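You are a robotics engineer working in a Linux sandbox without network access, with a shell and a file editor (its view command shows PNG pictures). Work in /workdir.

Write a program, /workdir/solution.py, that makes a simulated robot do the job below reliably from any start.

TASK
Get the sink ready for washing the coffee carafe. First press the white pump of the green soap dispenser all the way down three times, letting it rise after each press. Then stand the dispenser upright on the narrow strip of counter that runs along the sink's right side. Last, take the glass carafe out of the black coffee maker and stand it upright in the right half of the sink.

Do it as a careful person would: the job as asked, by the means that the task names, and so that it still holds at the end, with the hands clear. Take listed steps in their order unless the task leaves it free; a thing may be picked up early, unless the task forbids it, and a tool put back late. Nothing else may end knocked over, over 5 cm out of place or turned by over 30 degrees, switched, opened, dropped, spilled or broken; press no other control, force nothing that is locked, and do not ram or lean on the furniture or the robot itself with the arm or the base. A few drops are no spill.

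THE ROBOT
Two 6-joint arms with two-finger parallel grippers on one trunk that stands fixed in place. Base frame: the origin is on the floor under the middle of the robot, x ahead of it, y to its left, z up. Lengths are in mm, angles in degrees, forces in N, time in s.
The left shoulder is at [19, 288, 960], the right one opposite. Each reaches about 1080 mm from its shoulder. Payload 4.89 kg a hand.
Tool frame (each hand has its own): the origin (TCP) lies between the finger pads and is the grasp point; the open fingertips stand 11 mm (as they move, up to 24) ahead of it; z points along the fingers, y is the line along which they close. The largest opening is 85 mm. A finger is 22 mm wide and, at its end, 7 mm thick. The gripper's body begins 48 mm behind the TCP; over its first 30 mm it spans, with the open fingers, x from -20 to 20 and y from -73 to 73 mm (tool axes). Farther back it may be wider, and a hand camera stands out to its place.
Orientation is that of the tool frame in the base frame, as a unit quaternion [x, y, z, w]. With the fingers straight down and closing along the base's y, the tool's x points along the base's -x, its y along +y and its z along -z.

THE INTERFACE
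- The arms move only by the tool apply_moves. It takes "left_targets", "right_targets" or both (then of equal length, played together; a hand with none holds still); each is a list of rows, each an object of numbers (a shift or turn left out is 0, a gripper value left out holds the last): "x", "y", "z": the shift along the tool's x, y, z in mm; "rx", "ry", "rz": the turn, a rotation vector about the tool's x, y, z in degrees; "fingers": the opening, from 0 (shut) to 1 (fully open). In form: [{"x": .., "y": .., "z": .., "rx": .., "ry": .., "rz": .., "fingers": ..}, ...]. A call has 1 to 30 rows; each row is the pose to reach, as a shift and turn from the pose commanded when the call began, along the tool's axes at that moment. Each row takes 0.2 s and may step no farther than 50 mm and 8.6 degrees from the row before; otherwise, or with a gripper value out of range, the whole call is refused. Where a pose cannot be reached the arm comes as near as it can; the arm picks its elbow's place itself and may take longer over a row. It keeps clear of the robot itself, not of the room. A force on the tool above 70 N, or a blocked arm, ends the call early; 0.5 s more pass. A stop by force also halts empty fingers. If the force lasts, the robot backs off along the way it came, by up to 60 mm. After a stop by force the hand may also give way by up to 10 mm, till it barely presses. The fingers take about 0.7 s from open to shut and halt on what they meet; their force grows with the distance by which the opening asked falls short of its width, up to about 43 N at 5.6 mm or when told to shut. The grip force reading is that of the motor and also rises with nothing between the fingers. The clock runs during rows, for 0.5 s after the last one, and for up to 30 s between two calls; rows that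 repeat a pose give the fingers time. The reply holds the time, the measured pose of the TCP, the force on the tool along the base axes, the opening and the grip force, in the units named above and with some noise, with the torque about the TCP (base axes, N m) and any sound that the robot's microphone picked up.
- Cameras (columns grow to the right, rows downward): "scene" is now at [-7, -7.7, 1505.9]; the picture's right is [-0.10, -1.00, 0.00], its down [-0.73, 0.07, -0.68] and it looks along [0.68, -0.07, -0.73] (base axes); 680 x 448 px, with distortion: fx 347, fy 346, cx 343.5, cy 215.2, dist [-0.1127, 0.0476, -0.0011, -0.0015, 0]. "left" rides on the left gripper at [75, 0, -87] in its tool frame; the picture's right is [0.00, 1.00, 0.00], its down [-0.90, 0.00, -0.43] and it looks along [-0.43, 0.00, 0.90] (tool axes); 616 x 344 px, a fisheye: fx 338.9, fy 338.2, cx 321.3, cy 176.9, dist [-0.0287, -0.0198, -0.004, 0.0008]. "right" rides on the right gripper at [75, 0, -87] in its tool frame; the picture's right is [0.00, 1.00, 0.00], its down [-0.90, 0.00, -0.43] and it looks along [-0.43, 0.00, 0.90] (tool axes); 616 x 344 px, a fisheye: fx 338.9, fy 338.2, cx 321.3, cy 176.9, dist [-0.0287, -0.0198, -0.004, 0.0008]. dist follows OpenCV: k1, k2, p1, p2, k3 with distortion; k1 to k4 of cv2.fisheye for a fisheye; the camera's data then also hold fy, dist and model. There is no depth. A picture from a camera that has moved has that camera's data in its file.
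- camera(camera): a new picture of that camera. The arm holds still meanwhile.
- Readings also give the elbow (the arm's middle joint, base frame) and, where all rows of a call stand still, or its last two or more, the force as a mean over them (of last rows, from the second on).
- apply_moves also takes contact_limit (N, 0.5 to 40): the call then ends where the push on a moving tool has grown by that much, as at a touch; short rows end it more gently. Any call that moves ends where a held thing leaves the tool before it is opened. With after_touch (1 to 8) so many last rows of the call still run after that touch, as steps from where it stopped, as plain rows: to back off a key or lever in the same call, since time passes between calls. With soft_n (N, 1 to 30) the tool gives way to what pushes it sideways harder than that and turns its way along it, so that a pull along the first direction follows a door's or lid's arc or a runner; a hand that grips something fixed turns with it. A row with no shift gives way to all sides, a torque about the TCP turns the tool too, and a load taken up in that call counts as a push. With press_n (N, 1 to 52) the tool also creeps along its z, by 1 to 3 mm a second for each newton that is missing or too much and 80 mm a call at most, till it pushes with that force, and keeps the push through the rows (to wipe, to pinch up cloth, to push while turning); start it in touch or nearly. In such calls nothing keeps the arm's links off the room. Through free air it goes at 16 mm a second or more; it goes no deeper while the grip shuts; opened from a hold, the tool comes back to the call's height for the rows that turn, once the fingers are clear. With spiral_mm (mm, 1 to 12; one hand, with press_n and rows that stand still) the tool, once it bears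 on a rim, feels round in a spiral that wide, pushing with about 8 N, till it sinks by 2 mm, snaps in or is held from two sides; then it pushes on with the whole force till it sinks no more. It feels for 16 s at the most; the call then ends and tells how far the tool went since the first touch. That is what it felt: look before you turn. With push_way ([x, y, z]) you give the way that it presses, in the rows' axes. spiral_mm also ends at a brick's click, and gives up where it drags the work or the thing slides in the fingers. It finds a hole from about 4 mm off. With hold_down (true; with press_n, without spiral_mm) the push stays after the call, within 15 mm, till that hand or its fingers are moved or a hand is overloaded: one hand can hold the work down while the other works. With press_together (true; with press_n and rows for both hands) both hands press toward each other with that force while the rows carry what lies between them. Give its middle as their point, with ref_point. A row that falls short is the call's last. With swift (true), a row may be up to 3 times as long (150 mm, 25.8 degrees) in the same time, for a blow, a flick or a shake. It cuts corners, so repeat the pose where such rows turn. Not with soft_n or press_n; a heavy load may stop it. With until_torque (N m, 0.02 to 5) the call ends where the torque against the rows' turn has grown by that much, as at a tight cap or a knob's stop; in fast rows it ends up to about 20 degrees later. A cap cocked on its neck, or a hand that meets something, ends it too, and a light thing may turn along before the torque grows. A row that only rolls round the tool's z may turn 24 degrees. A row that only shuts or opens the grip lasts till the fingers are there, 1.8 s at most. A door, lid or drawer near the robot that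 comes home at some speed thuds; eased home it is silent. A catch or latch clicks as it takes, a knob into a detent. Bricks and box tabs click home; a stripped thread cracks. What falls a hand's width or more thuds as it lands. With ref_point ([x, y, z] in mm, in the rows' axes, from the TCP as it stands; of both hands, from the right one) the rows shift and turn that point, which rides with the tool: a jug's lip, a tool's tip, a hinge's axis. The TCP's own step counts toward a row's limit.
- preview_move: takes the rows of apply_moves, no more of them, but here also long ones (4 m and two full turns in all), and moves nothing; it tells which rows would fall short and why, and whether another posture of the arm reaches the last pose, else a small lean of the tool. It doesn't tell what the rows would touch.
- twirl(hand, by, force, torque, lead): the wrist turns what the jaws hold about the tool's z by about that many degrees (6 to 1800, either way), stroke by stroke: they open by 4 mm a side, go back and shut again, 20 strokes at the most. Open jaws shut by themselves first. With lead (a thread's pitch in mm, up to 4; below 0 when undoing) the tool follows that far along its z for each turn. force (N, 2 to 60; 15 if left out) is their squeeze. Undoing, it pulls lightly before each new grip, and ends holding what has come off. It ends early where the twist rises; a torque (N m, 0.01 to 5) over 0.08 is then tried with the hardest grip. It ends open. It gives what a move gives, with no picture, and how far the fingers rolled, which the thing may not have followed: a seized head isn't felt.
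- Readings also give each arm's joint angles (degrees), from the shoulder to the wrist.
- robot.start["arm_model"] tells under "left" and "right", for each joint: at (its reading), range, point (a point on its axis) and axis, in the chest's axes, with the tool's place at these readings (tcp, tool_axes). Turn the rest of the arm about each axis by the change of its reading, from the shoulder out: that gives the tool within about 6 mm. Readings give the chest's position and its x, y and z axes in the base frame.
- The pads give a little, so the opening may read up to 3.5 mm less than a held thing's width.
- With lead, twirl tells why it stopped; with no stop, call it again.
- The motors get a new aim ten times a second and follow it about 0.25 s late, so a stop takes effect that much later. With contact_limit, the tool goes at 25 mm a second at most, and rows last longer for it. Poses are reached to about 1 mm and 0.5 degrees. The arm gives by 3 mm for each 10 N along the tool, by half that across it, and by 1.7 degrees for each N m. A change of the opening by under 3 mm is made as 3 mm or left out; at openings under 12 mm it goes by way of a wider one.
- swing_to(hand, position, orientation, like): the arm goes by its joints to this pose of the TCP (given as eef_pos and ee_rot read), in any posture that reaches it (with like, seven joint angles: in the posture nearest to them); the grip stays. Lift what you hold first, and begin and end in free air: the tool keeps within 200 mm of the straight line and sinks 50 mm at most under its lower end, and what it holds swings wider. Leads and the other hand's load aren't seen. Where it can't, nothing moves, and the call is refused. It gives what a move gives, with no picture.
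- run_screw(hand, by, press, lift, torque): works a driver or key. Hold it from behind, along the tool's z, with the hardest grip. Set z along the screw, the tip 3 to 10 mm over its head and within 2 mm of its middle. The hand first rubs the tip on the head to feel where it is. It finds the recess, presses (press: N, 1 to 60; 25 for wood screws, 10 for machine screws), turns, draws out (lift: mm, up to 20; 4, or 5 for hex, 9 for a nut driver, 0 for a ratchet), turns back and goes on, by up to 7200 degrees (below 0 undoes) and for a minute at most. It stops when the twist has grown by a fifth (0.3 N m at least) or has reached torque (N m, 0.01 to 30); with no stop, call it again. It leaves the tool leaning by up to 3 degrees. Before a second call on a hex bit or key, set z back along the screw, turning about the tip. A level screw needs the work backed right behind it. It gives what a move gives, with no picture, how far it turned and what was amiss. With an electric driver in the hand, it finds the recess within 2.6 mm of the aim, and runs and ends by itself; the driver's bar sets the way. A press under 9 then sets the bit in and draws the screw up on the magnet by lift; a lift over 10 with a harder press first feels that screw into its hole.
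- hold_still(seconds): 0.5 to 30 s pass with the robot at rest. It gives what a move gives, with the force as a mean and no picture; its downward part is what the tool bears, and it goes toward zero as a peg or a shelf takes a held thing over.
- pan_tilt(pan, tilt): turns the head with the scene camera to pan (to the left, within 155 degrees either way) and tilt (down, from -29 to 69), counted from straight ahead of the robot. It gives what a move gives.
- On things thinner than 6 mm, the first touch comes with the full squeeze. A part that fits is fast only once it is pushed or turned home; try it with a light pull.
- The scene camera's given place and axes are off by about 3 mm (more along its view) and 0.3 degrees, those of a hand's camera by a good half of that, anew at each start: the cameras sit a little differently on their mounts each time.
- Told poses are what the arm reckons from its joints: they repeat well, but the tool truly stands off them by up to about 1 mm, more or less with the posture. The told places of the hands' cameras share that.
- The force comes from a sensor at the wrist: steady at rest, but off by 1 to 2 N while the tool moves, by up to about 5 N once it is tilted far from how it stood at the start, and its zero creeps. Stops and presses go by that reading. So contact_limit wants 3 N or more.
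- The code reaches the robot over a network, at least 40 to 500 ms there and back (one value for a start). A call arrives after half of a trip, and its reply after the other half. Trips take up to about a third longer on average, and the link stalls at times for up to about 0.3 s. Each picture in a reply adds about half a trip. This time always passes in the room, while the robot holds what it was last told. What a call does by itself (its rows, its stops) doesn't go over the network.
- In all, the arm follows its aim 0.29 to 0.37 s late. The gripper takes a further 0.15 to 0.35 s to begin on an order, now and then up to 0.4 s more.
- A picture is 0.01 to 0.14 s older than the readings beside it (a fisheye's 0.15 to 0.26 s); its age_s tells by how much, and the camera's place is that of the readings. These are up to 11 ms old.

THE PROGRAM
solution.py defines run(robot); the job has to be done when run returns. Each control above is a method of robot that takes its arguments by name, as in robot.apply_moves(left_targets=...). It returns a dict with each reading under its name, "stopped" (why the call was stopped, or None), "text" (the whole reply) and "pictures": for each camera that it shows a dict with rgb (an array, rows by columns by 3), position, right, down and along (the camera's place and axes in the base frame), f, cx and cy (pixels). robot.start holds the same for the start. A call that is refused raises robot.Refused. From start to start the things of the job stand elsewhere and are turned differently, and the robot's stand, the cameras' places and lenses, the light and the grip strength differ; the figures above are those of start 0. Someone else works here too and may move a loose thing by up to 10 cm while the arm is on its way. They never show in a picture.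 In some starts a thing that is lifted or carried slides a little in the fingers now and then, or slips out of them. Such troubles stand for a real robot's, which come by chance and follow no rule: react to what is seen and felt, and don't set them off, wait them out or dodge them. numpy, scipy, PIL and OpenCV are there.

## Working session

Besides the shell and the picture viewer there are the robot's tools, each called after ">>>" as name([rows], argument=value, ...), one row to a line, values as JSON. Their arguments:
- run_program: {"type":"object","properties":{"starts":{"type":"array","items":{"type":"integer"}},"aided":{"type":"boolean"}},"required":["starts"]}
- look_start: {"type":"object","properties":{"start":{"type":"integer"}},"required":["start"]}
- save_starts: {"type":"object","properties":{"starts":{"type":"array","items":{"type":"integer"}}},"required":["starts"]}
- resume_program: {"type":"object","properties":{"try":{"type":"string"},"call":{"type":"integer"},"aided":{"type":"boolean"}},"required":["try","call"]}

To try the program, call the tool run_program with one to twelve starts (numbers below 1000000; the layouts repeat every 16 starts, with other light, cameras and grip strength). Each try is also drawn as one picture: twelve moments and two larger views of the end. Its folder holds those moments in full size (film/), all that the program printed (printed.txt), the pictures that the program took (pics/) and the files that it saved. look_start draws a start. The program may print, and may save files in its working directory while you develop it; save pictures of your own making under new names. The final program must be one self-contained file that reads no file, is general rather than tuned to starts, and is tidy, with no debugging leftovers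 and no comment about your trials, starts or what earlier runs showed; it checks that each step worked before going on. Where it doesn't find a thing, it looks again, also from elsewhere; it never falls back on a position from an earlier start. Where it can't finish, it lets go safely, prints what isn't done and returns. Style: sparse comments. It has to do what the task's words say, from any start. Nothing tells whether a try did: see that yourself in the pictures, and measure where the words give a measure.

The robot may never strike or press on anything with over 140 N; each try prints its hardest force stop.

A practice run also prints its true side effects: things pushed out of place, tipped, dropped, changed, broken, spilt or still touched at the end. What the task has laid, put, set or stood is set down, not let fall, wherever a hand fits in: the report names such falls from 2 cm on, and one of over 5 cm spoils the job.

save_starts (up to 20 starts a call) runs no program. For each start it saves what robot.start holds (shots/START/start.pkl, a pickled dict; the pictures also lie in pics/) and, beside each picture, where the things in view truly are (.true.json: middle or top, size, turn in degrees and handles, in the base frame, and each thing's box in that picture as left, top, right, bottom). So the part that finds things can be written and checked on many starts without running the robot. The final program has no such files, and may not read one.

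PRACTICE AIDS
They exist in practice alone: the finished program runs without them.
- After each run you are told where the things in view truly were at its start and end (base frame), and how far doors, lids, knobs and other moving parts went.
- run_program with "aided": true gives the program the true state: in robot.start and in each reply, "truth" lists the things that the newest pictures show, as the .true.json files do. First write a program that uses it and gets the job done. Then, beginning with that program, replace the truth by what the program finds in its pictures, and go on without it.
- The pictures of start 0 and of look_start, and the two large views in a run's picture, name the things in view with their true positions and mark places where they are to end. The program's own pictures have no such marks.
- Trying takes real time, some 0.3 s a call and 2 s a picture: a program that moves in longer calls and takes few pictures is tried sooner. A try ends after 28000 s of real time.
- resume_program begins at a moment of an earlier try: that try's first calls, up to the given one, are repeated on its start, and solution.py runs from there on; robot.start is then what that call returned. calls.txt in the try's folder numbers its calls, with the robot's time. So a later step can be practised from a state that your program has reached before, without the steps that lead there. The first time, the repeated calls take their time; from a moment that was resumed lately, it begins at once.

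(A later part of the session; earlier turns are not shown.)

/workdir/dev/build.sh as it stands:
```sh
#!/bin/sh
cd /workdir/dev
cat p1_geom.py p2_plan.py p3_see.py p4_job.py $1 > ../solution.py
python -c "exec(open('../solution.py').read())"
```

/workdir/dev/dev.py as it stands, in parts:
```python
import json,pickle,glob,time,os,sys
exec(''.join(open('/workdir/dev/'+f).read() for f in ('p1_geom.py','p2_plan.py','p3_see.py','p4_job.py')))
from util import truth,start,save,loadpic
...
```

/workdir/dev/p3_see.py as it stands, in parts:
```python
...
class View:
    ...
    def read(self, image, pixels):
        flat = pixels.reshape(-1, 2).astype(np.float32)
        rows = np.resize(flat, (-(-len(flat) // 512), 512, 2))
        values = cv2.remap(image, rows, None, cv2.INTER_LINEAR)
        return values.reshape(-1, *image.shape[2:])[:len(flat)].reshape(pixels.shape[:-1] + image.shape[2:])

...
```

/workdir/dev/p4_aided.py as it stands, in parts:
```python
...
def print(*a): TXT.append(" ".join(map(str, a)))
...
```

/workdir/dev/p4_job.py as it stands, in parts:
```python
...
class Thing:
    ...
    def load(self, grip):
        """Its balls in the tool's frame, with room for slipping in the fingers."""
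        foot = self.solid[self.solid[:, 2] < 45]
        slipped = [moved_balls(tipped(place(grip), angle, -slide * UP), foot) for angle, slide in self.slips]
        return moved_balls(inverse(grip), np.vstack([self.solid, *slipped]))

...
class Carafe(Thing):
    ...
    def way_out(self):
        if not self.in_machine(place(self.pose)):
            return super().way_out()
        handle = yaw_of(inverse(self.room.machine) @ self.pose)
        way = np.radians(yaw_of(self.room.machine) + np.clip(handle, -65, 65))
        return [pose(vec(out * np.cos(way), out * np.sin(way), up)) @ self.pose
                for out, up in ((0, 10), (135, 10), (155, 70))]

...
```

View /workdir/runs/027_start214/film.png

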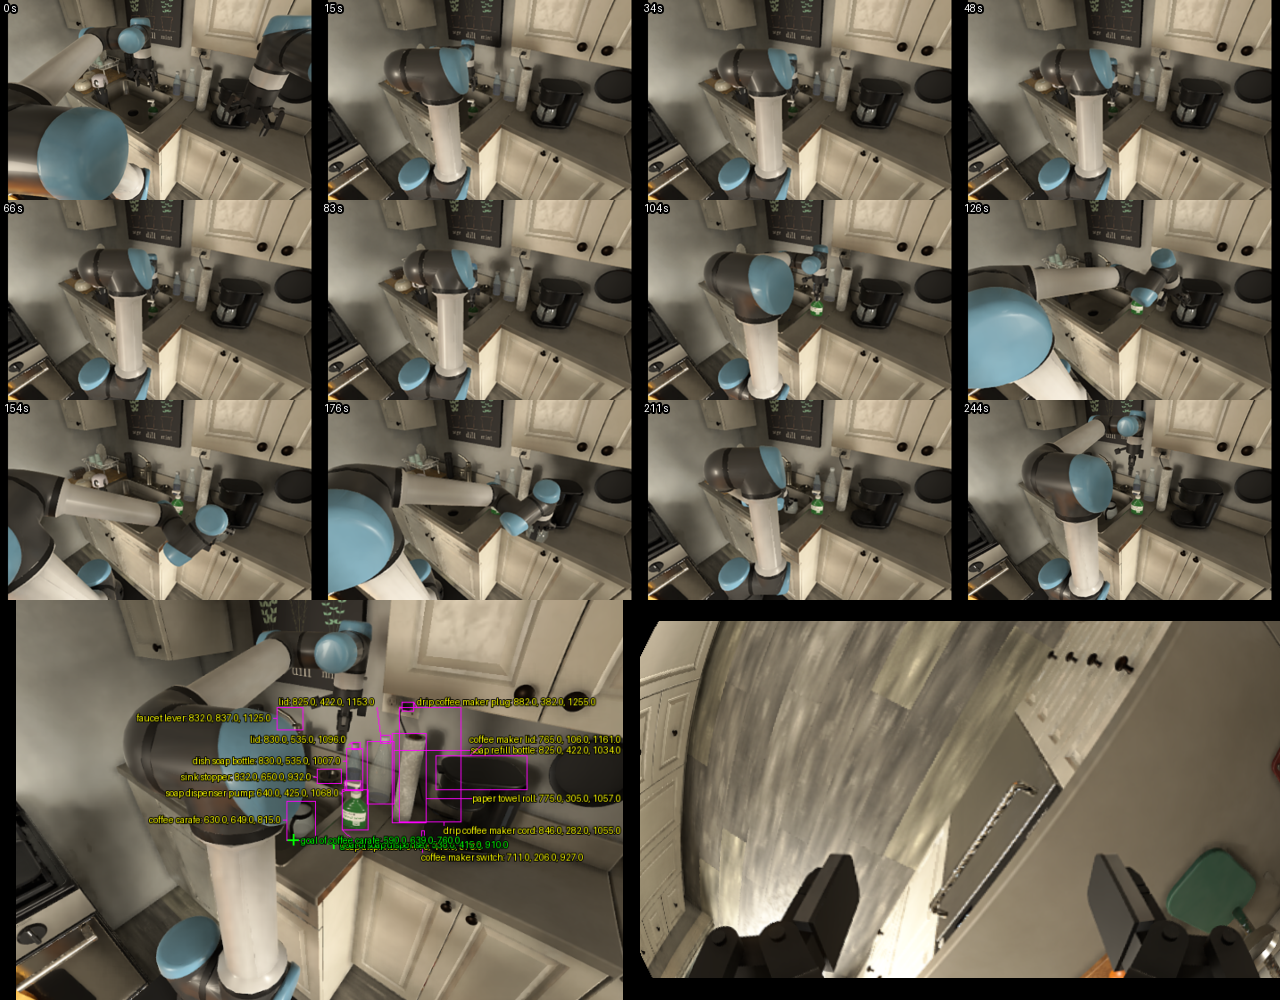

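```bash
cd /workdir/runs/027_start214; ls . film pics | head -80; cut -c1-150 calls.txt | tail -50
```

```text
.:
calls.txt
film
film.png
pics
printed.txt
solution.py

film:
00_0s.png
01_15s.png
02_34s.png
03_48s.png
04_66s.png
05_83s.png
06_104s.png
07_126s.png
08_154s.png
09_176s.png
10_211s.png
11_244s.png

pics:
000_left.json
000_left.png
000_right.json
000_right.png
000_scene.json
000_scene.png
003_scene.json
003_scene.png
006_left.json
006_left.png
008_left.json
008_left.png
011_left.json
011_left.png
021_left.json
021_left.png
023_left.json
023_left.png
034_left.json
034_left.png
036_left.json
036_left.png
046_left.json
046_left.png
051_left.json
051_left.png
053_left.json
053_left.png
076_left.json
076_left.png
079_left.json
079_left.png
081_left.json
081_left.png
084_left.json
084_left.png
094_left.json
094_left.png
097_left.json
097_left.png
099_left.json
099_left.png
109_left.json
109_left.png
113_left.json
113_left.png
118_left.json
118_left.png
127_left.json
127_left.png
129_left.json
129_left.png
51 105.8 s hold_still
52 107.2 s apply_moves
53 108.8 s hold_still
54 110.7 s apply_moves
55 112.7 s apply_moves
56 116.8 s apply_moves
57 120.2 s apply_moves
58 120.3 s camera
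59 125.9 s apply_moves
60 126.0 s camera
61 131.4 s apply_moves
62 131.5 s camera
63 135.5 s apply_moves
64 135.6 s camera
65 137.8 s apply_moves
66 143.6 s apply_moves
67 146.3 s apply_moves
68 147.7 s apply_moves
69 149.7 s apply_moves
70 153.5 s apply_moves
71 156.7 s apply_moves
72 156.8 s camera
73 165.4 s apply_moves
74 165.6 s camera
75 169.6 s apply_moves
76 169.8 s camera
77 172.0 s apply_moves
78 175.6 s apply_moves
79 179.0 s apply_moves
80 183.4 s apply_moves
81 187.5 s apply_moves
82 188.7 s hold_still
83 193.7 s apply_moves
84 193.8 s camera
85 199.8 s apply_moves
86 205.6 s apply_moves
87 205.7 s camera
88 210.5 s apply_moves
89 214.9 s apply_moves
90 219.3 s apply_moves
91 219.4 s camera
92 222.6 s apply_moves
93 224.2 s hold_still
94 226.1 s apply_moves
95 228.1 s apply_moves
96 233.8 s apply_moves
97 236.9 s apply_moves
98 237.0 s camera
99 243.8 s apply_moves
100 244.0 s camera
```

```bash
cd /workdir/runs/027_start214; python - <<'E'
import cv2,glob,numpy as np
fs=sorted(glob.glob('pics/*_left.png'))[-12:]
ims=[]
for f in fs:
    im=cv2.imread(f)[::-1,::-1]; im=(255*(im/255.)**0.7).astype(np.uint8).copy()
    im=cv2.resize(im,(480,268)); cv2.putText(im,f[5:8],(5,20),0,.7,(0,255,255),2); ims.append(im)
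cv2.imwrite('/workdir/dev/s214.png',np.vstack([np.hstack(ims[i:i+3]) for i in range(0,12,3)]))
E
sed -n 1,3p calls.txt; python - <<'E'
import json,glob
for f in sorted(glob.glob('/workdir/runs/027_start214/pics/*_left.json'))[-12:]:
    d=json.load(open(f)); print(f[-13:],d['position'],[round(x,2) for x in d['along']])
E
```

```text
1 9.7 s apply_moves
2 9.8 s camera
3 15.4 s apply_moves
076_left.json [600.5, 522.1, 1300.1] [0.09, -0.33, -0.94]
079_left.json [480.4, 205.1, 1172.7] [0.84, -0.22, -0.5]
081_left.json [497.7, 124.2, 1068.5] [0.94, 0.04, -0.33]
084_left.json [539.3, 125.0, 1026.6] [0.94, 0.04, -0.33]
094_left.json [361.6, 129.5, 1273.3] [0.64, -0.0, -0.77]
097_left.json [376.5, 110.1, 1088.6] [0.77, 0.06, -0.64]
099_left.json [402.0, 113.3, 1033.5] [0.77, 0.06, -0.63]
109_left.json [466.3, 588.7, 959.6] [0.73, 0.26, -0.64]
113_left.json [466.5, 589.2, 939.4] [0.73, 0.26, -0.63]
118_left.json [466.8, 589.5, 900.6] [0.72, 0.26, -0.65]
127_left.json [466.3, 607.2, 1159.4] [0.49, 0.12, -0.86]
129_left.json [585.5, 515.2, 1299.7] [0.18, -0.29, -0.94]
```

View /workdir/dev/s214.png

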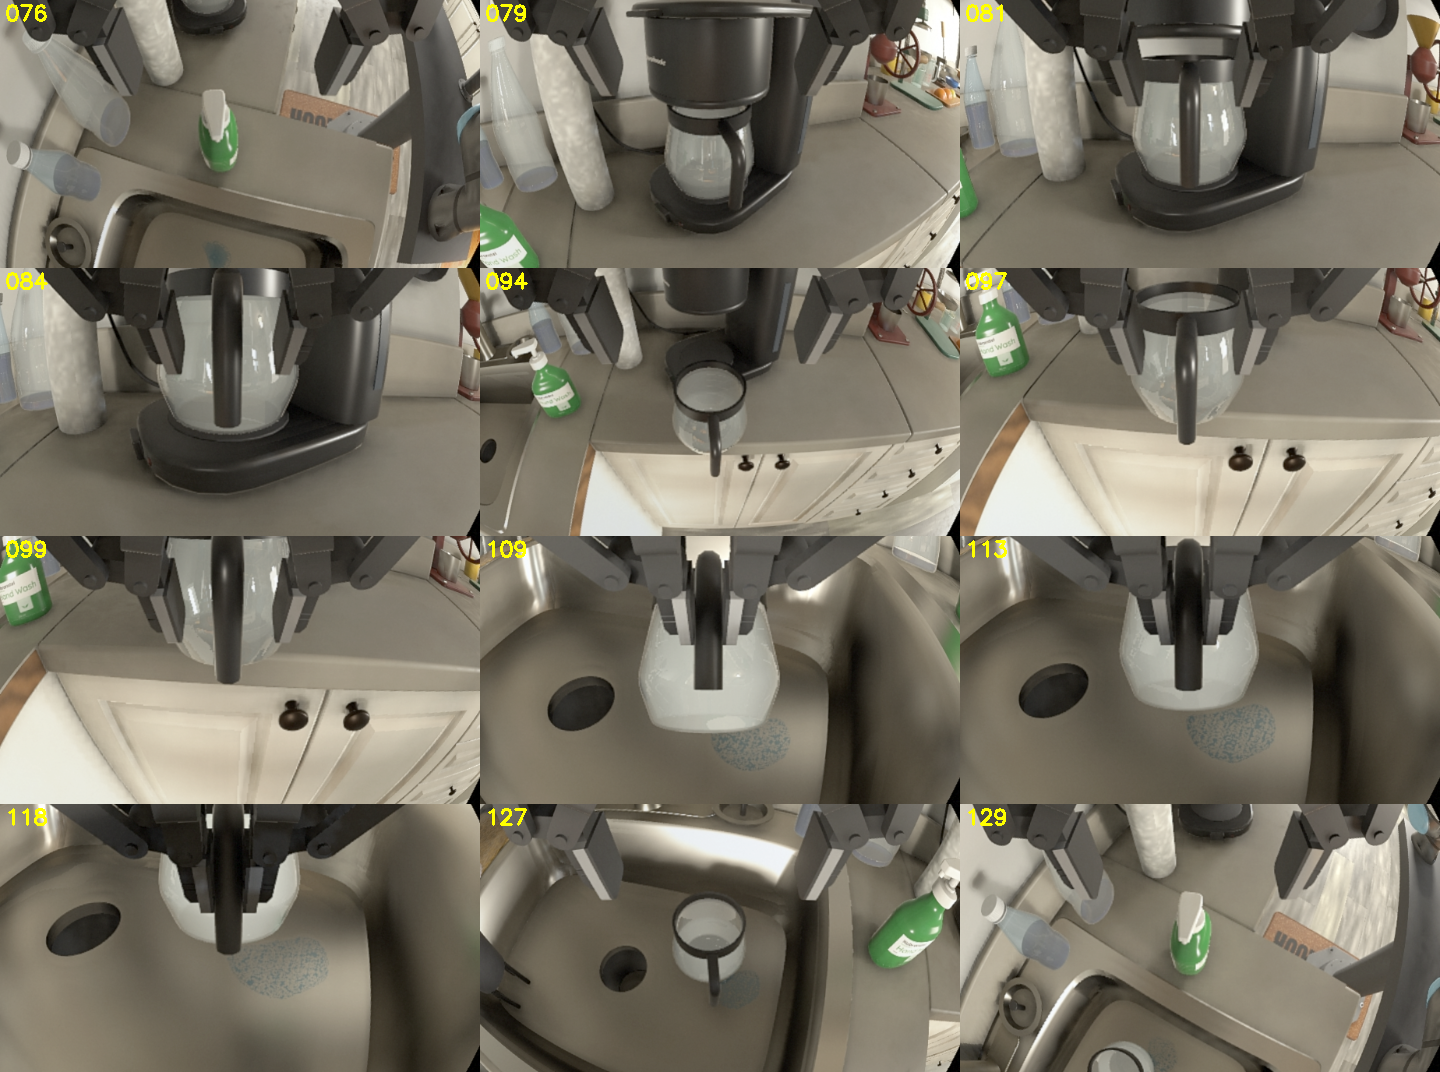

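```bash
cd /workdir/dev; cp ../solution.py final_v5.py; cat > ../solution.py <<'E'
def run(robot):
    s = robot.start
    print(s["text"][:900])
    for t in s.get("truth") or []:
        if "carafe" in t["name"]: print(t)
E
```

```text
(no output)
```

>>> resume_program(try="027_start214", call=67, aided=true)

```text
start 214: the program ran to its end; ended at 146 s after 0 calls; force stops 0; side effects: none; picture: runs/028_start214/film.png
truly, at the start (base frame, mm): soap dispenser pump middle [637.0, 628.0, 918.0], slid to -0.0 (shut 0.0, open 13.0); soap dispenser middle [642.0, 620.0, 828.0], turned -58.0 degrees; sink counter top [530.0, 415.0, 910.0], turned -90.0 degrees; coffee carafe middle [727.0, 135.0, 997.0], turned -177.0 degrees; kitchen sink top [590.0, 639.0, 760.0], turned -90.0 degrees; coffee maker lid middle [765.0, 106.0, 1161.0], turned to -0.0 degrees (shut 0.0, open 58.0); lid middle [825.0, 422.0, 1153.0], turned -75.0 degrees; paper towel roll middle [775.0, 305.0, 1057.0], turned -90.0 degrees; lid middle [830.0, 535.0, 1096.0], turned -80.0 degrees; soap refill bottle middle [825.0, 422.0, 1034.0], turned -75.0 degrees; drip coffee maker middle [763.0, 107.0, 1032.0], turned -152.0 degrees
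truly, at the end (base frame, mm): soap dispenser pump middle [640.0, 425.0, 1068.0], slid to -0.0 (shut 0.0, open 13.0); soap dispenser middle [644.0, 415.0, 978.0], turned -69.0 degrees; sink counter top [530.0, 415.0, 910.0], turned -90.0 degrees; coffee carafe middle [576.0, 128.0, 965.0], turned -175.0 degrees; kitchen sink top [590.0, 639.0, 760.0], turned -90.0 degrees; drip coffee maker middle [763.0, 107.0, 1032.0], turned -152.0 degrees; coffee maker lid middle [765.0, 106.0, 1161.0], turned to -0.0 degrees (shut 0.0, open 58.0); paper towel roll middle [775.0, 305.0, 1057.0], turned -90.0 degrees; drip coffee maker cord middle [846.0, 282.0, 1055.0]; soap refill bottle middle [825.0, 422.0, 1034.0], turned -75.0 degrees; lid middle [825.0, 422.0, 1153.0], turned -75.0 degrees
truly, parts that move: soap dispenser pump slides from 0 (shut) to 13 (open) mm: -0 at the start, -0 to 13 on the way, -0 at the end; coffee maker lid turns from 0 (shut) to 58 (open) degrees: -0 at the start, -0 to -0 on the way, -0 at the end; faucet lever turns from 0 (shut) to 28 (open) degrees: -0 at the start, -0 to -0 on the way, -0 at the end; coffee maker switch turns from 0 (shut) to 14 (open) degrees: -0 at the start, -0 to -0 on the way, -0 at the end
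t: 146.3
left_eef_pos: [512.4, 124.1, 1047.9]
left_ee_rot: [-0.024, 0.922, 0.011, 0.387]
left_force: [-1.0, 0.5, -1.5]
left_wrist_torque: [-0.05, -0.24, -0.07]
left_opening: 0.0
left_finger_force: 12.4
left_joint angles: [28.6, 0.1, 0.0, 126.3, 167.3, 111.9, 23.2]
left_elbow: [57.0, 414.2, 1385.2]
right_eef_pos: [399.4, -699.6, 1249.9]
right_ee_rot: [0.5, 0.866, -0.001, -0.002]
right_force: [0.2, 0.3, -0.8]
right_wrist_torque: [-0.05, 0.02, 0.0]
right_opening: 85.3
right_finger_force: 0.1
right_joint angles: [-57.1, -7.6, 0.0, 81.2, 73.4, 90.2, 2.9]
right_elbow: [34.8, -368.9, 1381.0]
left joints allow a turn about the tool's z of: [190.0, -150.0]
chest position: [-0.1, 0.1, 959.9]
chest axes: [[1.0, 0.0, 0.0], [0.0, 1.0, 0.0], [0.0, 0.0, 1.0]]
head pan, tilt: [36.4, 33.3]
stopped in row 11 (left hand): the held thing left the tool; the commanded pose is now the measured one
{'name': 'coffee carafe', 'centre': [576.0, 128.0, 965.0], 'size': [155.0, 108.0, 111.0], 'yaw': -175.0, 'tilt': 0, 'foot_top_z': [910.0, 1021.0], 'handles': [[508.0, 122.0, 972.0]]}
```

>>> resume_program(try="027_start214", call=66, aided=true)

```text
start 214: the program ran to its end; ended at 144 s after 0 calls; force stops 0; side effects: carafe is still touched; picture: runs/029_start214/film.png
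truly, at the start (base frame, mm): soap dispenser pump middle [637.0, 628.0, 918.0], slid to -0.0 (shut 0.0, open 13.0); soap dispenser middle [642.0, 620.0, 828.0], turned -58.0 degrees; sink counter top [530.0, 415.0, 910.0], turned -90.0 degrees; coffee carafe middle [727.0, 135.0, 997.0], turned -177.0 degrees; kitchen sink top [590.0, 639.0, 760.0], turned -90.0 degrees; coffee maker lid middle [765.0, 106.0, 1161.0], turned to -0.0 degrees (shut 0.0, open 58.0); lid middle [825.0, 422.0, 1153.0], turned -75.0 degrees; paper towel roll middle [775.0, 305.0, 1057.0], turned -90.0 degrees; lid middle [830.0, 535.0, 1096.0], turned -80.0 degrees; soap refill bottle middle [825.0, 422.0, 1034.0], turned -75.0 degrees; drip coffee maker middle [763.0, 107.0, 1032.0], turned -152.0 degrees
truly, at the end (base frame, mm): soap dispenser pump middle [640.0, 425.0, 1068.0], slid to -0.0 (shut 0.0, open 13.0); soap dispenser middle [644.0, 415.0, 978.0], turned -69.0 degrees; sink counter top [530.0, 415.0, 910.0], turned -90.0 degrees; coffee carafe middle [625.0, 131.0, 997.0], turned -177.0 degrees; kitchen sink top [590.0, 639.0, 760.0], turned -90.0 degrees; drip coffee maker middle [763.0, 107.0, 1032.0], turned -152.0 degrees; coffee maker lid middle [765.0, 106.0, 1161.0], turned to -0.0 degrees (shut 0.0, open 58.0); paper towel roll middle [775.0, 305.0, 1057.0], turned -90.0 degrees; drip coffee maker cord middle [846.0, 282.0, 1055.0]; soap refill bottle middle [825.0, 422.0, 1034.0], turned -75.0 degrees; lid middle [825.0, 422.0, 1153.0], turned -75.0 degrees
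truly, parts that move: soap dispenser pump slides from 0 (shut) to 13 (open) mm: -0 at the start, -0 to 13 on the way, -0 at the end; coffee maker lid turns from 0 (shut) to 58 (open) degrees: -0 at the start, -0 to -0 on the way, -0 at the end; faucet lever turns from 0 (shut) to 28 (open) degrees: -0 at the start, -0 to -0 on the way, -0 at the end; coffee maker switch turns from 0 (shut) to 14 (open) degrees: -0 at the start, -0 to -0 on the way, -0 at the end
t: 143.6
left_eef_pos: [549.3, 126.4, 1027.4]
left_ee_rot: [-0.02, 0.924, 0.006, 0.383]
left_force: [-0.8, 0.5, -4.0]
left_wrist_torque: [-0.07, -0.01, -0.05]
left_opening: 14.0
left_finger_force: 20.7
left_joint angles: [25.5, 5.4, 0.0, 124.3, 171.3, 109.2, 20.7]
left_elbow: [93.0, 396.2, 1383.2]
right_eef_pos: [399.5, -699.6, 1249.9]
right_ee_rot: [0.5, 0.866, -0.001, -0.003]
right_force: [0.0, 0.0, -0.5]
right_wrist_torque: [0.0, -0.01, 0.0]
right_opening: 85.3
right_finger_force: 0.1
right_joint angles: [-57.1, -7.6, 0.0, 81.2, 73.4, 90.2, 2.9]
right_elbow: [34.8, -368.9, 1381.0]
left joints allow a turn about the tool's z of: [190.0, -150.0]
chest position: [-0.1, 0.1, 959.9]
chest axes: [[1.0, 0.0, 0.0], [0.0, 1.0, 0.0], [0.0, 0.0, 1.0]]
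head pan, tilt: [36.4, 33.3]
{'name': 'coffee carafe', 'centre': [625.0, 131.0, 997.0], 'size': [155.0, 108.0, 111.0], 'yaw': -177.0, 'tilt': 2, 'foot_top_z': [939.0, 1055.0], 'handles': [[556.0, 127.0, 1001.0]]}
```

```bash
cd /workdir/dev; cp final_v5.py ../solution.py; cp p4_job.py p4_job.v5; sed -n 20,40p lay2.py; python - <<'E'
s=open('p4_job.py').read()
s=s.replace("np.clip(handle, -65, 65)","np.clip(handle, -30, 30)").replace("((0, 10), (135, 10), (155, 70))","((0, 10), (145, 10), (160, 70))")
open('p4_job.py','w').write(s)
E
python lay2.py "range(16)" 2 | sed -E 's/disp.*cara/cara/' | cut -c1-120
```

```text
    on_top = pose(place(raised(d.pose, PUMP_TOP))) @ touches
    path = [raised(on_top, -16), raised(on_top, HOVER), backed(raised(on_top, HOVER), 50)]
    merit = room.merit(HAND, path, 0, ignore=[d.name]); k=np.where(merit>0,merit-0.25*lean,-np.inf).argmax()
    j.arm.tool=path[-1][k]; res=[s,seed]
    try:
        for th in (d,c):
            N.clear()
            g,goal,way=j.plan(th,[]); T=eased([th.way_out()[-1]@g,*way],10)
            gap,slack=room.clearance(HAND,T,th.widths[1],th.load(g),[th.name])
            res+=[th.name[:4],round(180-tilt_of(g)),place(inverse(K)@goal)[:2].round(),round(yaw_of(inverse(K)@goal)),'take',round(room.merit(HAND,[(th.pose@g)[None]],th.opening,ignore=[th.name])[0]),'put',round(room.merit(HAND,[(goal@g)[None]],th.opening,ignore=[th.name])[0]),'way',round(gap.min()),round(slack.min()),''.join(map(str,N))]
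            th.settle(goal,True); j.arm.tool=backed(goal@g,70)
    except Trouble as t: res+=['FAIL',str(t)]
    return res
with Pool(2) as p:
    for r in p.map(one,[(s,k) for s in eval(sys.argv[1]) for k in range(int(sys.argv[2]))]): print(*r)
0 0 cara 45 [100. 224.] 140 take 28 put 30 way 25 23 1
0 1 cara 45 [100. 224.] 140 take 25 put 30 way 24 23 1
1 0 cara 40 [120. 205.] 150 take 19 put 30 way 25 20 1
1 1 cara 40 [120. 205.] 150 take 17 put 30 way 25 18 1
2 0 cara 40 [ 60. 224.] 120 take 19 put 30 way 22 19 1
2 1 cara 45 [ 60. 224.] 120 take 25 put 30 way 21 14 1
3 0 cara 45 [ 60. 224.] 120 take 28 put 30 way 23 21 1
3 1 cara 45 [ 60. 224.] 120 take 25 put 30 way 23 20 1
4 0 cara 40 [120. 205.] 150 take 19 put 30 way 25 20 1
4 1 cara 40 [120. 205.] 150 take 17 put 30 way 25 18 1
5 0 cara 45 [ 60. 224.] 120 take 28 put 30 way 22 23 1
5 1 cara 45 [ 60. 224.] 120 take 25 put 30 way 22 23 1
6 0 cara 45 [ 60. 224.] 120 take 28 put 30 way 22 17 1
6 1 cara 45 [ 60. 224.] 120 take 25 put 30 way 22 17 1
7 0 cara 45 [ 60. 224.] 120 take 28 put 30 way 23 21 1
7 1 cara 45 [ 60. 224.] 120 take 25 put 30 way 23 20 1
8 0 cara 40 [ 60. 224.] 120 take 19 put 30 way 22 19 1
8 1 cara 45 [ 60. 224.] 120 take 25 put 30 way 21 14 1
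9 0 cara 45 [ 60. 224.] 120 take 28 put 30 way 22 20 1
9 1 cara 45 [ 60. 224.] 120 take 25 put 30 way 22 19 1
10 0 cara 45 [ 60. 224.] 120 take 28 put 30 way 25 23 1
10 1 cara 45 [ 60. 224.] 120 take 25 put 30 way 23 20 1
11 0 cara 40 [120. 205.] 160 take 19 put 17 way 24 13 1
11 1 cara 40 [120. 205.] 160 take 17 put 17 way 25 12 1
12 0 cara 40 [120. 205.] 160 take 19 put 17 way 26 13 1
12 1 cara 40 [120. 205.] 160 take 17 put 17 way 24 12 1
13 0 cara 45 [100. 224.] 140 take 28 put 30 way 25 23 1
13 1 cara 45 [100. 224.] 140 take 25 put 30 way 24 23 1
14 0 cara 40 [120. 224.] 160 take 19 put 17 way 25 19 1
14 1 cara 40 [120. 224.] 160 take 17 put 17 way 25 17 1
15 0 cara 50 [ 80. 224.] 140 take 30 put 10 way 25 8 1
15 1 cara 45 [100. 224.] 150 take 23 put 10 way 24 19 1
```

```bash
cd /workdir/dev; sed -e "s/^            th.settle(goal,True); j.arm.tool=backed(goal@g,70)/            O=eased([th.pose@g]+[U@g for U in th.way_out()],10); a,b=room.clearance(HAND,O,th.widths[1],None,[th.name]); P=carry(inverse(K)@O@inverse(g),th.solid[:,:3]); res+=['OUT',round(a.min()),round(b.min()),'load',round((kitchen_gap(P)-th.solid[:,3]).min()),round((machine_gap(carry(inverse(room.machine)@K,P))-th.solid[:,3]).min()),[tuple(int(x) for x in place(inverse(K)@U@inverse(g))) for U in [O[-1],*way]]]\n&/" lay2.py > lay3.py; python lay3.py "range(16)" 1 | sed -E 's/disp.*cara/cara/' | cut -c1-260
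```

```text
0 0 cara 45 [100. 224.] 140 take 28 put 30 way 25 23 1 OUT 22 49 load 37 7 [(83, -194, 1011), (25, -27, 1163), (79, 71, 1150), (124, 114, 1107), (100, 224, 965), (100, 224, 920), (100, 224, 880)]
1 0 cara 40 [120. 205.] 150 take 19 put 30 way 25 20 1 OUT 19 38 load 37 7 [(83, -194, 1012), (-8, -91, 1098), (3, 8, 1100), (49, 130, 1061), (120, 205, 965), (120, 205, 920), (120, 205, 880)]
2 0 cara 40 [ 60. 224.] 120 take 19 put 30 way 22 19 1 OUT 19 16 load 37 7 [(83, -194, 1012), (17, -61, 1122), (0, 17, 1111), (31, 100, 1064), (59, 224, 965), (59, 224, 920), (59, 224, 880)]
3 0 cara 45 [ 60. 224.] 120 take 28 put 30 way 23 21 1 OUT 22 19 load 37 7 [(83, -194, 1011), (16, -41, 1134), (6, 16, 1125), (44, 171, 1042), (60, 223, 965), (60, 223, 920), (60, 223, 880)]
4 0 cara 40 [120. 205.] 150 take 19 put 30 way 25 20 1 OUT 19 38 load 37 7 [(83, -194, 1012), (-8, -91, 1098), (3, 8, 1100), (49, 130, 1061), (120, 205, 965), (120, 205, 920), (120, 205, 880)]
5 0 cara 45 [ 60. 224.] 120 take 28 put 30 way 22 23 1 OUT 22 29 load 37 7 [(83, -194, 1011), (-20, -9, 1129), (-12, 42, 1090), (52, 177, 1009), (60, 223, 965), (60, 223, 920), (60, 223, 880)]
6 0 cara 45 [ 60. 224.] 120 take 28 put 30 way 22 17 1 OUT 22 17 load 37 7 [(83, -194, 1011), (13, -73, 1113), (-23, 20, 1110), (10, 103, 1073), (60, 223, 965), (60, 223, 920), (60, 223, 880)]
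7 0 cara 45 [ 60. 224.] 120 take 28 put 30 way 23 21 1 OUT 22 19 load 37 7 [(83, -194, 1011), (16, -41, 1134), (6, 16, 1125), (44, 171, 1042), (60, 223, 965), (60, 223, 920), (60, 223, 880)]
8 0 cara 40 [ 60. 224.] 120 take 19 put 30 way 22 19 1 OUT 19 16 load 37 7 [(83, -194, 1012), (16, -66, 1117), (-4, 17, 1108), (12, 101, 1058), (59, 224, 965), (59, 224, 920), (59, 224, 880)]
9 0 cara 45 [ 60. 224.] 120 take 28 put 30 way 22 20 1 OUT 22 19 load 37 7 [(83, -194, 1011), (-21, -1, 1109), (-5, 49, 1089), (51, 184, 1009), (60, 223, 965), (60, 223, 920), (60, 223, 880)]
10 0 cara 45 [ 60. 224.] 120 take 28 put 30 way 25 23 1 OUT 22 19 load 37 7 [(83, -194, 1011), (-27, -22, 1146), (16, 110, 1113), (66, 131, 1044), (60, 223, 965), (60, 223, 920), (60, 223, 880)]
11 0 cara 40 [120. 205.] 160 take 19 put 17 way 24 13 1 OUT 19 12 load 37 7 [(83, -194, 1012), (3, -125, 1069), (11, 55, 1095), (37, 127, 1036), (120, 205, 965), (120, 205, 920), (120, 205, 880)]
12 0 cara 40 [120. 205.] 160 take 19 put 17 way 26 13 1 OUT 19 12 load 37 7 [(83, -194, 1012), (-36, -66, 1214), (43, 75, 1149), (48, 82, 1147), (120, 205, 965), (120, 205, 920), (120, 205, 880)]
13 0 cara 45 [100. 224.] 140 take 28 put 30 way 25 23 1 OUT 22 49 load 37 7 [(83, -194, 1011), (56, -36, 1176), (98, 40, 1174), (120, 80, 1165), (100, 224, 965), (100, 224, 920), (100, 224, 880)]
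14 0 cara 40 [120. 224.] 160 take 19 put 17 way 25 19 1 OUT 19 41 load 37 7 [(83, -194, 1012), (0, -50, 1147), (26, 85, 1149), (64, 112, 1118), (120, 223, 965), (120, 223, 920), (120, 223, 880)]
15 0 cara 50 [ 80. 224.] 140 take 30 put 10 way 25 8 1 OUT 25 22 load 37 7 [(83, -194, 1012), (18, -13, 1175), (73, 75, 1159), (96, 116, 1119), (80, 224, 965), (80, 224, 920), (80, 224, 880)]
```

```bash
cd /workdir/dev; ./build.sh p5_debug.py
```

```text
(no output)
```

>>> run_program(starts=[214,203,47,12,2], aided=true)

```text
start 214: the program ran to its end; ended at 198 s after 85 calls; force stops 0; side effects: none; picture: runs/030_start214/film.png
truly, at the start (base frame, mm): soap dispenser pump middle [637.0, 628.0, 918.0], slid to -0.0 (shut 0.0, open 13.0); soap dispenser middle [642.0, 620.0, 828.0], turned -58.0 degrees; sink counter top [530.0, 415.0, 910.0], turned -90.0 degrees; coffee carafe middle [727.0, 135.0, 997.0], turned -177.0 degrees; kitchen sink top [590.0, 639.0, 760.0], turned -90.0 degrees; coffee maker lid middle [765.0, 106.0, 1161.0], turned to -0.0 degrees (shut 0.0, open 58.0); lid middle [825.0, 422.0, 1153.0], turned -75.0 degrees; paper towel roll middle [775.0, 305.0, 1057.0], turned -90.0 degrees; lid middle [830.0, 535.0, 1096.0], turned -80.0 degrees; soap refill bottle middle [825.0, 422.0, 1034.0], turned -75.0 degrees; drip coffee maker middle [763.0, 107.0, 1032.0], turned -152.0 degrees
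truly, at the end (base frame, mm): soap dispenser pump middle [632.0, 421.0, 1068.0], slid to -0.0 (shut 0.0, open 13.0); soap dispenser middle [635.0, 412.0, 978.0], turned -77.0 degrees; sink counter top [530.0, 415.0, 910.0], turned -90.0 degrees; coffee carafe middle [580.0, 655.0, 815.0], turned 121.0 degrees; kitchen sink top [590.0, 639.0, 760.0], turned -90.0 degrees; lid middle [825.0, 422.0, 1153.0], turned -75.0 degrees; lid middle [830.0, 535.0, 1096.0], turned -80.0 degrees; paper towel roll middle [775.0, 305.0, 1057.0], turned -90.0 degrees; drip coffee maker plug middle [882.0, 382.0, 1255.0], turned -90.0 degrees; outlet reset button middle [898.0, 412.0, 1243.0], slid to 3.0 (shut 0.0, open 3.0); soap refill bottle middle [825.0, 422.0, 1034.0], turned -75.0 degrees; dish soap bottle middle [830.0, 535.0, 1007.0], turned -80.0 degrees; drip coffee maker cord middle [846.0, 282.0, 1055.0]; coffee maker lid middle [765.0, 106.0, 1161.0], turned to -0.0 degrees (shut 0.0, open 58.0); coffee maker switch middle [711.0, 206.0, 927.0], turned to -0.0 degrees (shut 0.0, open 14.0); sink stopper middle [832.0, 650.0, 932.0], turned -90.0 degrees
truly, parts that move: soap dispenser pump slides from 0 (shut) to 13 (open) mm: -0 at the start, -0 to 13 on the way, -0 at the end; coffee maker lid turns from 0 (shut) to 58 (open) degrees: -0 at the start, -0 to -0 on the way, -0 at the end; faucet lever turns from 0 (shut) to 28 (open) degrees: -0 at the start, -0 to -0 on the way, -0 at the end; coffee maker switch turns from 0 (shut) to 14 (open) degrees: -0 at the start, -0 to -0 on the way, -0 at the end; outlet reset button slides from 0 (shut) to 3 (open) mm: 3 at the start, 3 to 3 on the way, 3 at the end
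Done.

start 203: the program ran to its end; ended at 148 s after 76 calls; force stops 0; side effects: hand soap tipped; hand soap was dropped, not set down; soap dispenser was let fall 21 cm into its place; picture: runs/030_start203/film.png
truly, at the start (base frame, mm): soap dispenser pump middle [972.0, -27.0, 918.0], slid to -0.0 (shut 0.0, open 13.0); soap dispenser middle [964.0, -22.0, 828.0], turned 145.0 degrees; sink counter top [774.0, -117.0, 910.0], turned -135.0 degrees; coffee carafe middle [716.0, -454.0, 997.0], turned 138.0 degrees; kitchen sink top [975.0, -1.0, 760.0], turned -135.0 degrees; coffee maker lid middle [722.0, -501.0, 1161.0], turned to -0.0 degrees (shut 0.0, open 58.0); drip coffee maker middle [722.0, -499.0, 1032.0], turned 163.0 degrees; coffee maker switch middle [754.0, -392.0, 927.0], turned to -0.0 degrees (shut 0.0, open 14.0); paper towel roll middle [870.0, -368.0, 1057.0], turned -135.0 degrees
truly, at the end (base frame, mm): soap dispenser pump middle [1010.0, 181.0, 783.0], slid to -0.0 (shut 0.0, open 13.0); soap dispenser middle [977.0, 97.0, 784.0], turned 164.0 degrees; sink counter top [774.0, -117.0, 910.0], turned -135.0 degrees; coffee carafe middle [716.0, -454.0, 997.0], turned 138.0 degrees; kitchen sink top [975.0, -1.0, 760.0], turned -135.0 degrees; paper towel roll middle [870.0, -368.0, 1057.0], turned -135.0 degrees; lid middle [988.0, -320.0, 1153.0], turned -120.0 degrees
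truly, parts that move: soap dispenser pump slides from 0 (shut) to 13 (open) mm: -0 at the start, -0 to 13 on the way, -0 at the end; coffee maker lid turns from 0 (shut) to 58 (open) degrees: -0 at the start, -0 to -0 on the way, -0 at the end; coffee maker switch turns from 0 (shut) to 14 (open) degrees: -0 at the start, -0 to -0 on the way, -0 at the end; mug cabinet right door turns from 0 (shut) to 105 (open) degrees: 0 at the start, 0 to 0 on the way, 0 at the end; faucet lever turns from 0 (shut) to 28 (open) degrees: -0 at the start, -0 to -0 on the way, -0 at the end; outlet test button slides from 0 (shut) to 3 (open) mm: -0 at the start, -0 to -0 on the way, -0 at the end
Stopped: the dispenser wasn't found standing. Not done: stand the dispenser on the strip; stand the carafe in the sink; check that the dispenser still stands on the strip.

start 47: the program ran to its end; ended at 245 s after 88 calls; force stops 0; side effects: none; picture: runs/030_start47/film.png
truly, at the start (base frame, mm): soap dispenser pump middle [932.0, 83.0, 918.0], slid to -0.0 (shut 0.0, open 13.0); soap dispenser middle [931.0, 93.0, 828.0], turned 97.0 degrees; sink counter top [739.0, -152.0, 910.0], turned -135.0 degrees; coffee carafe middle [681.0, -489.0, 997.0], turned 138.0 degrees; kitchen sink top [940.0, -36.0, 760.0], turned -135.0 degrees; coffee maker lid middle [687.0, -536.0, 1161.0], turned to -0.0 degrees (shut 0.0, open 58.0); drip coffee maker middle [686.0, -535.0, 1032.0], turned 163.0 degrees; paper towel roll middle [834.0, -403.0, 1057.0], turned -135.0 degrees; coffee maker switch middle [719.0, -427.0, 927.0], turned to -0.0 degrees (shut 0.0, open 14.0)
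truly, at the end (base frame, mm): soap dispenser pump middle [798.0, -220.0, 1068.0], slid to -0.0 (shut 0.0, open 13.0); soap dispenser middle [794.0, -211.0, 978.0], turned 115.0 degrees; sink counter top [739.0, -152.0, 910.0], turned -135.0 degrees; coffee carafe middle [940.0, -44.0, 815.0], turned 96.0 degrees; kitchen sink top [940.0, -36.0, 760.0], turned -135.0 degrees; paper towel roll middle [834.0, -403.0, 1057.0], turned -135.0 degrees; lid middle [953.0, -355.0, 1153.0], turned -120.0 degrees; lid middle [1036.0, -279.0, 1096.0], turned -125.0 degrees; soap refill bottle middle [953.0, -355.0, 1034.0], turned -120.0 degrees; dish soap bottle middle [1036.0, -279.0, 1007.0], turned -125.0 degrees; coffee maker switch middle [719.0, -427.0, 927.0], turned to -0.0 degrees (shut 0.0, open 14.0); drip coffee maker cord middle [869.0, -469.0, 1055.0]; small skillet middle [597.0, -788.0, 1229.0], turned -135.0 degrees; drip coffee maker plug middle [965.0, -424.0, 1255.0], turned -135.0 degrees
truly, parts that move: soap dispenser pump slides from 0 (shut) to 13 (open) mm: -0 at the start, -0 to 13 on the way, -0 at the end; coffee maker lid turns from 0 (shut) to 58 (open) degrees: -0 at the start, -0 to -0 on the way, -0 at the end; coffee maker switch turns from 0 (shut) to 14 (open) degrees: -0 at the start, -0 to -0 on the way, -0 at the end; mug cabinet right door turns from 0 (shut) to 105 (open) degrees: 0 at the start, 0 to 0 on the way, 0 at the end; faucet lever turns from 0 (shut) to 28 (open) degrees: -0 at the start, -0 to -0 on the way, -0 at the end; outlet test button slides from 0 (shut) to 3 (open) mm: -0 at the start, -0 to -0 on the way, -0 at the end
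Done.

start 12: the program ran to its end; ended at 174 s after 68 calls; force stops 0; side effects: none; picture: runs/030_start12/film.png
truly, at the start (base frame, mm): soap dispenser pump middle [891.0, 62.0, 918.0], slid to -0.0 (shut 0.0, open 13.0); soap dispenser middle [895.0, 71.0, 828.0], turned 66.0 degrees; sink counter top [774.0, -117.0, 910.0], turned -135.0 degrees; coffee carafe middle [716.0, -454.0, 997.0], turned 138.0 degrees; kitchen sink top [975.0, -1.0, 760.0], turned -135.0 degrees; coffee maker lid middle [722.0, -501.0, 1161.0], turned to -0.0 degrees (shut 0.0, open 58.0)
truly, at the end (base frame, mm): soap dispenser pump middle [808.0, -160.0, 1068.0], slid to -0.0 (shut 0.0, open 13.0); soap dispenser middle [818.0, -158.0, 978.0], turned 14.0 degrees; sink counter top [774.0, -117.0, 910.0], turned -135.0 degrees; coffee carafe middle [716.0, -454.0, 997.0], turned 138.0 degrees; coffee maker lid middle [722.0, -501.0, 1161.0], turned to -0.0 degrees (shut 0.0, open 58.0); drip coffee maker middle [722.0, -499.0, 1032.0], turned 163.0 degrees; coffee maker switch middle [754.0, -392.0, 927.0], turned to -0.0 degrees (shut 0.0, open 14.0); paper towel roll middle [870.0, -368.0, 1057.0], turned -135.0 degrees; drip coffee maker cord middle [904.0, -433.0, 1055.0]; small skillet middle [633.0, -752.0, 1229.0], turned -135.0 degrees; lid middle [988.0, -320.0, 1153.0], turned -120.0 degrees; soap refill bottle middle [988.0, -320.0, 1034.0], turned -120.0 degrees; drip coffee maker plug middle [1000.0, -389.0, 1255.0], turned -135.0 degrees
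truly, parts that move: soap dispenser pump slides from 0 (shut) to 13 (open) mm: -0 at the start, -0 to 13 on the way, -0 at the end; coffee maker lid turns from 0 (shut) to 58 (open) degrees: -0 at the start, -0 to -0 on the way, -0 at the end; faucet lever turns from 0 (shut) to 28 (open) degrees: -0 at the start, -0 to -0 on the way, -0 at the end; coffee maker switch turns from 0 (shut) to 14 (open) degrees: -0 at the start, -0 to -0 on the way, -0 at the end
Stopped: there is no way to move the carafe. Not done: stand the carafe in the sink; check that the dispenser still stands on the strip.

start 2: the program ran to its end; ended at 195 s after 87 calls; force stops 0; side effects: none; picture: runs/030_start2/film.png
truly, at the start (base frame, mm): soap dispenser pump middle [588.0, 724.0, 918.0], slid to -0.0 (shut 0.0, open 13.0); soap dispenser middle [582.0, 716.0, 828.0], turned -126.0 degrees; sink counter top [530.0, 465.0, 910.0], turned -90.0 degrees; coffee carafe middle [727.0, 185.0, 997.0], turned -177.0 degrees; kitchen sink top [590.0, 689.0, 760.0], turned -90.0 degrees; coffee maker lid middle [765.0, 156.0, 1161.0], turned to -0.0 degrees (shut 0.0, open 58.0)
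truly, at the end (base frame, mm): soap dispenser pump middle [639.0, 464.0, 1068.0], slid to -0.0 (shut 0.0, open 13.0); soap dispenser middle [633.0, 456.0, 978.0], turned -129.0 degrees; sink counter top [530.0, 465.0, 910.0], turned -90.0 degrees; coffee carafe middle [579.0, 703.0, 815.0], turned 119.0 degrees; kitchen sink top [590.0, 689.0, 760.0], turned -90.0 degrees; lid middle [825.0, 472.0, 1153.0], turned -75.0 degrees; lid middle [830.0, 585.0, 1096.0], turned -80.0 degrees; paper towel roll middle [775.0, 355.0, 1057.0], turned -90.0 degrees; soap refill bottle middle [825.0, 472.0, 1034.0], turned -75.0 degrees; drip coffee maker plug middle [882.0, 432.0, 1255.0], turned -90.0 degrees; outlet reset button middle [898.0, 462.0, 1243.0], slid to 3.0 (shut 0.0, open 3.0); dish soap bottle middle [830.0, 585.0, 1007.0], turned -80.0 degrees; outlet test button middle [896.0, 462.0, 1267.0], slid to -0.0 (shut 0.0, open 3.0); drip coffee maker cord middle [846.0, 332.0, 1055.0]; sink stopper middle [832.0, 700.0, 932.0], turned -90.0 degrees; coffee maker switch middle [711.0, 256.0, 927.0], turned to -0.0 degrees (shut 0.0, open 14.0)
truly, parts that move: soap dispenser pump slides from 0 (shut) to 13 (open) mm: -0 at the start, -0 to 13 on the way, -0 at the end; coffee maker lid turns from 0 (shut) to 58 (open) degrees: -0 at the start, -0 to -0 on the way, -0 at the end; faucet lever turns from 0 (shut) to 28 (open) degrees: -0 at the start, -0 to -0 on the way, -0 at the end; coffee maker switch turns from 0 (shut) to 14 (open) degrees: -0 at the start, -0 to -0 on the way, -0 at the end; outlet test button slides from 0 (shut) to 3 (open) mm: -0 at the start, -0 to -0 on the way, -0 at the end; outlet reset button slides from 0 (shut) to 3 (open) mm: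 3 at the start, 3 to 3 on the way, 3 at the end
Done.
```

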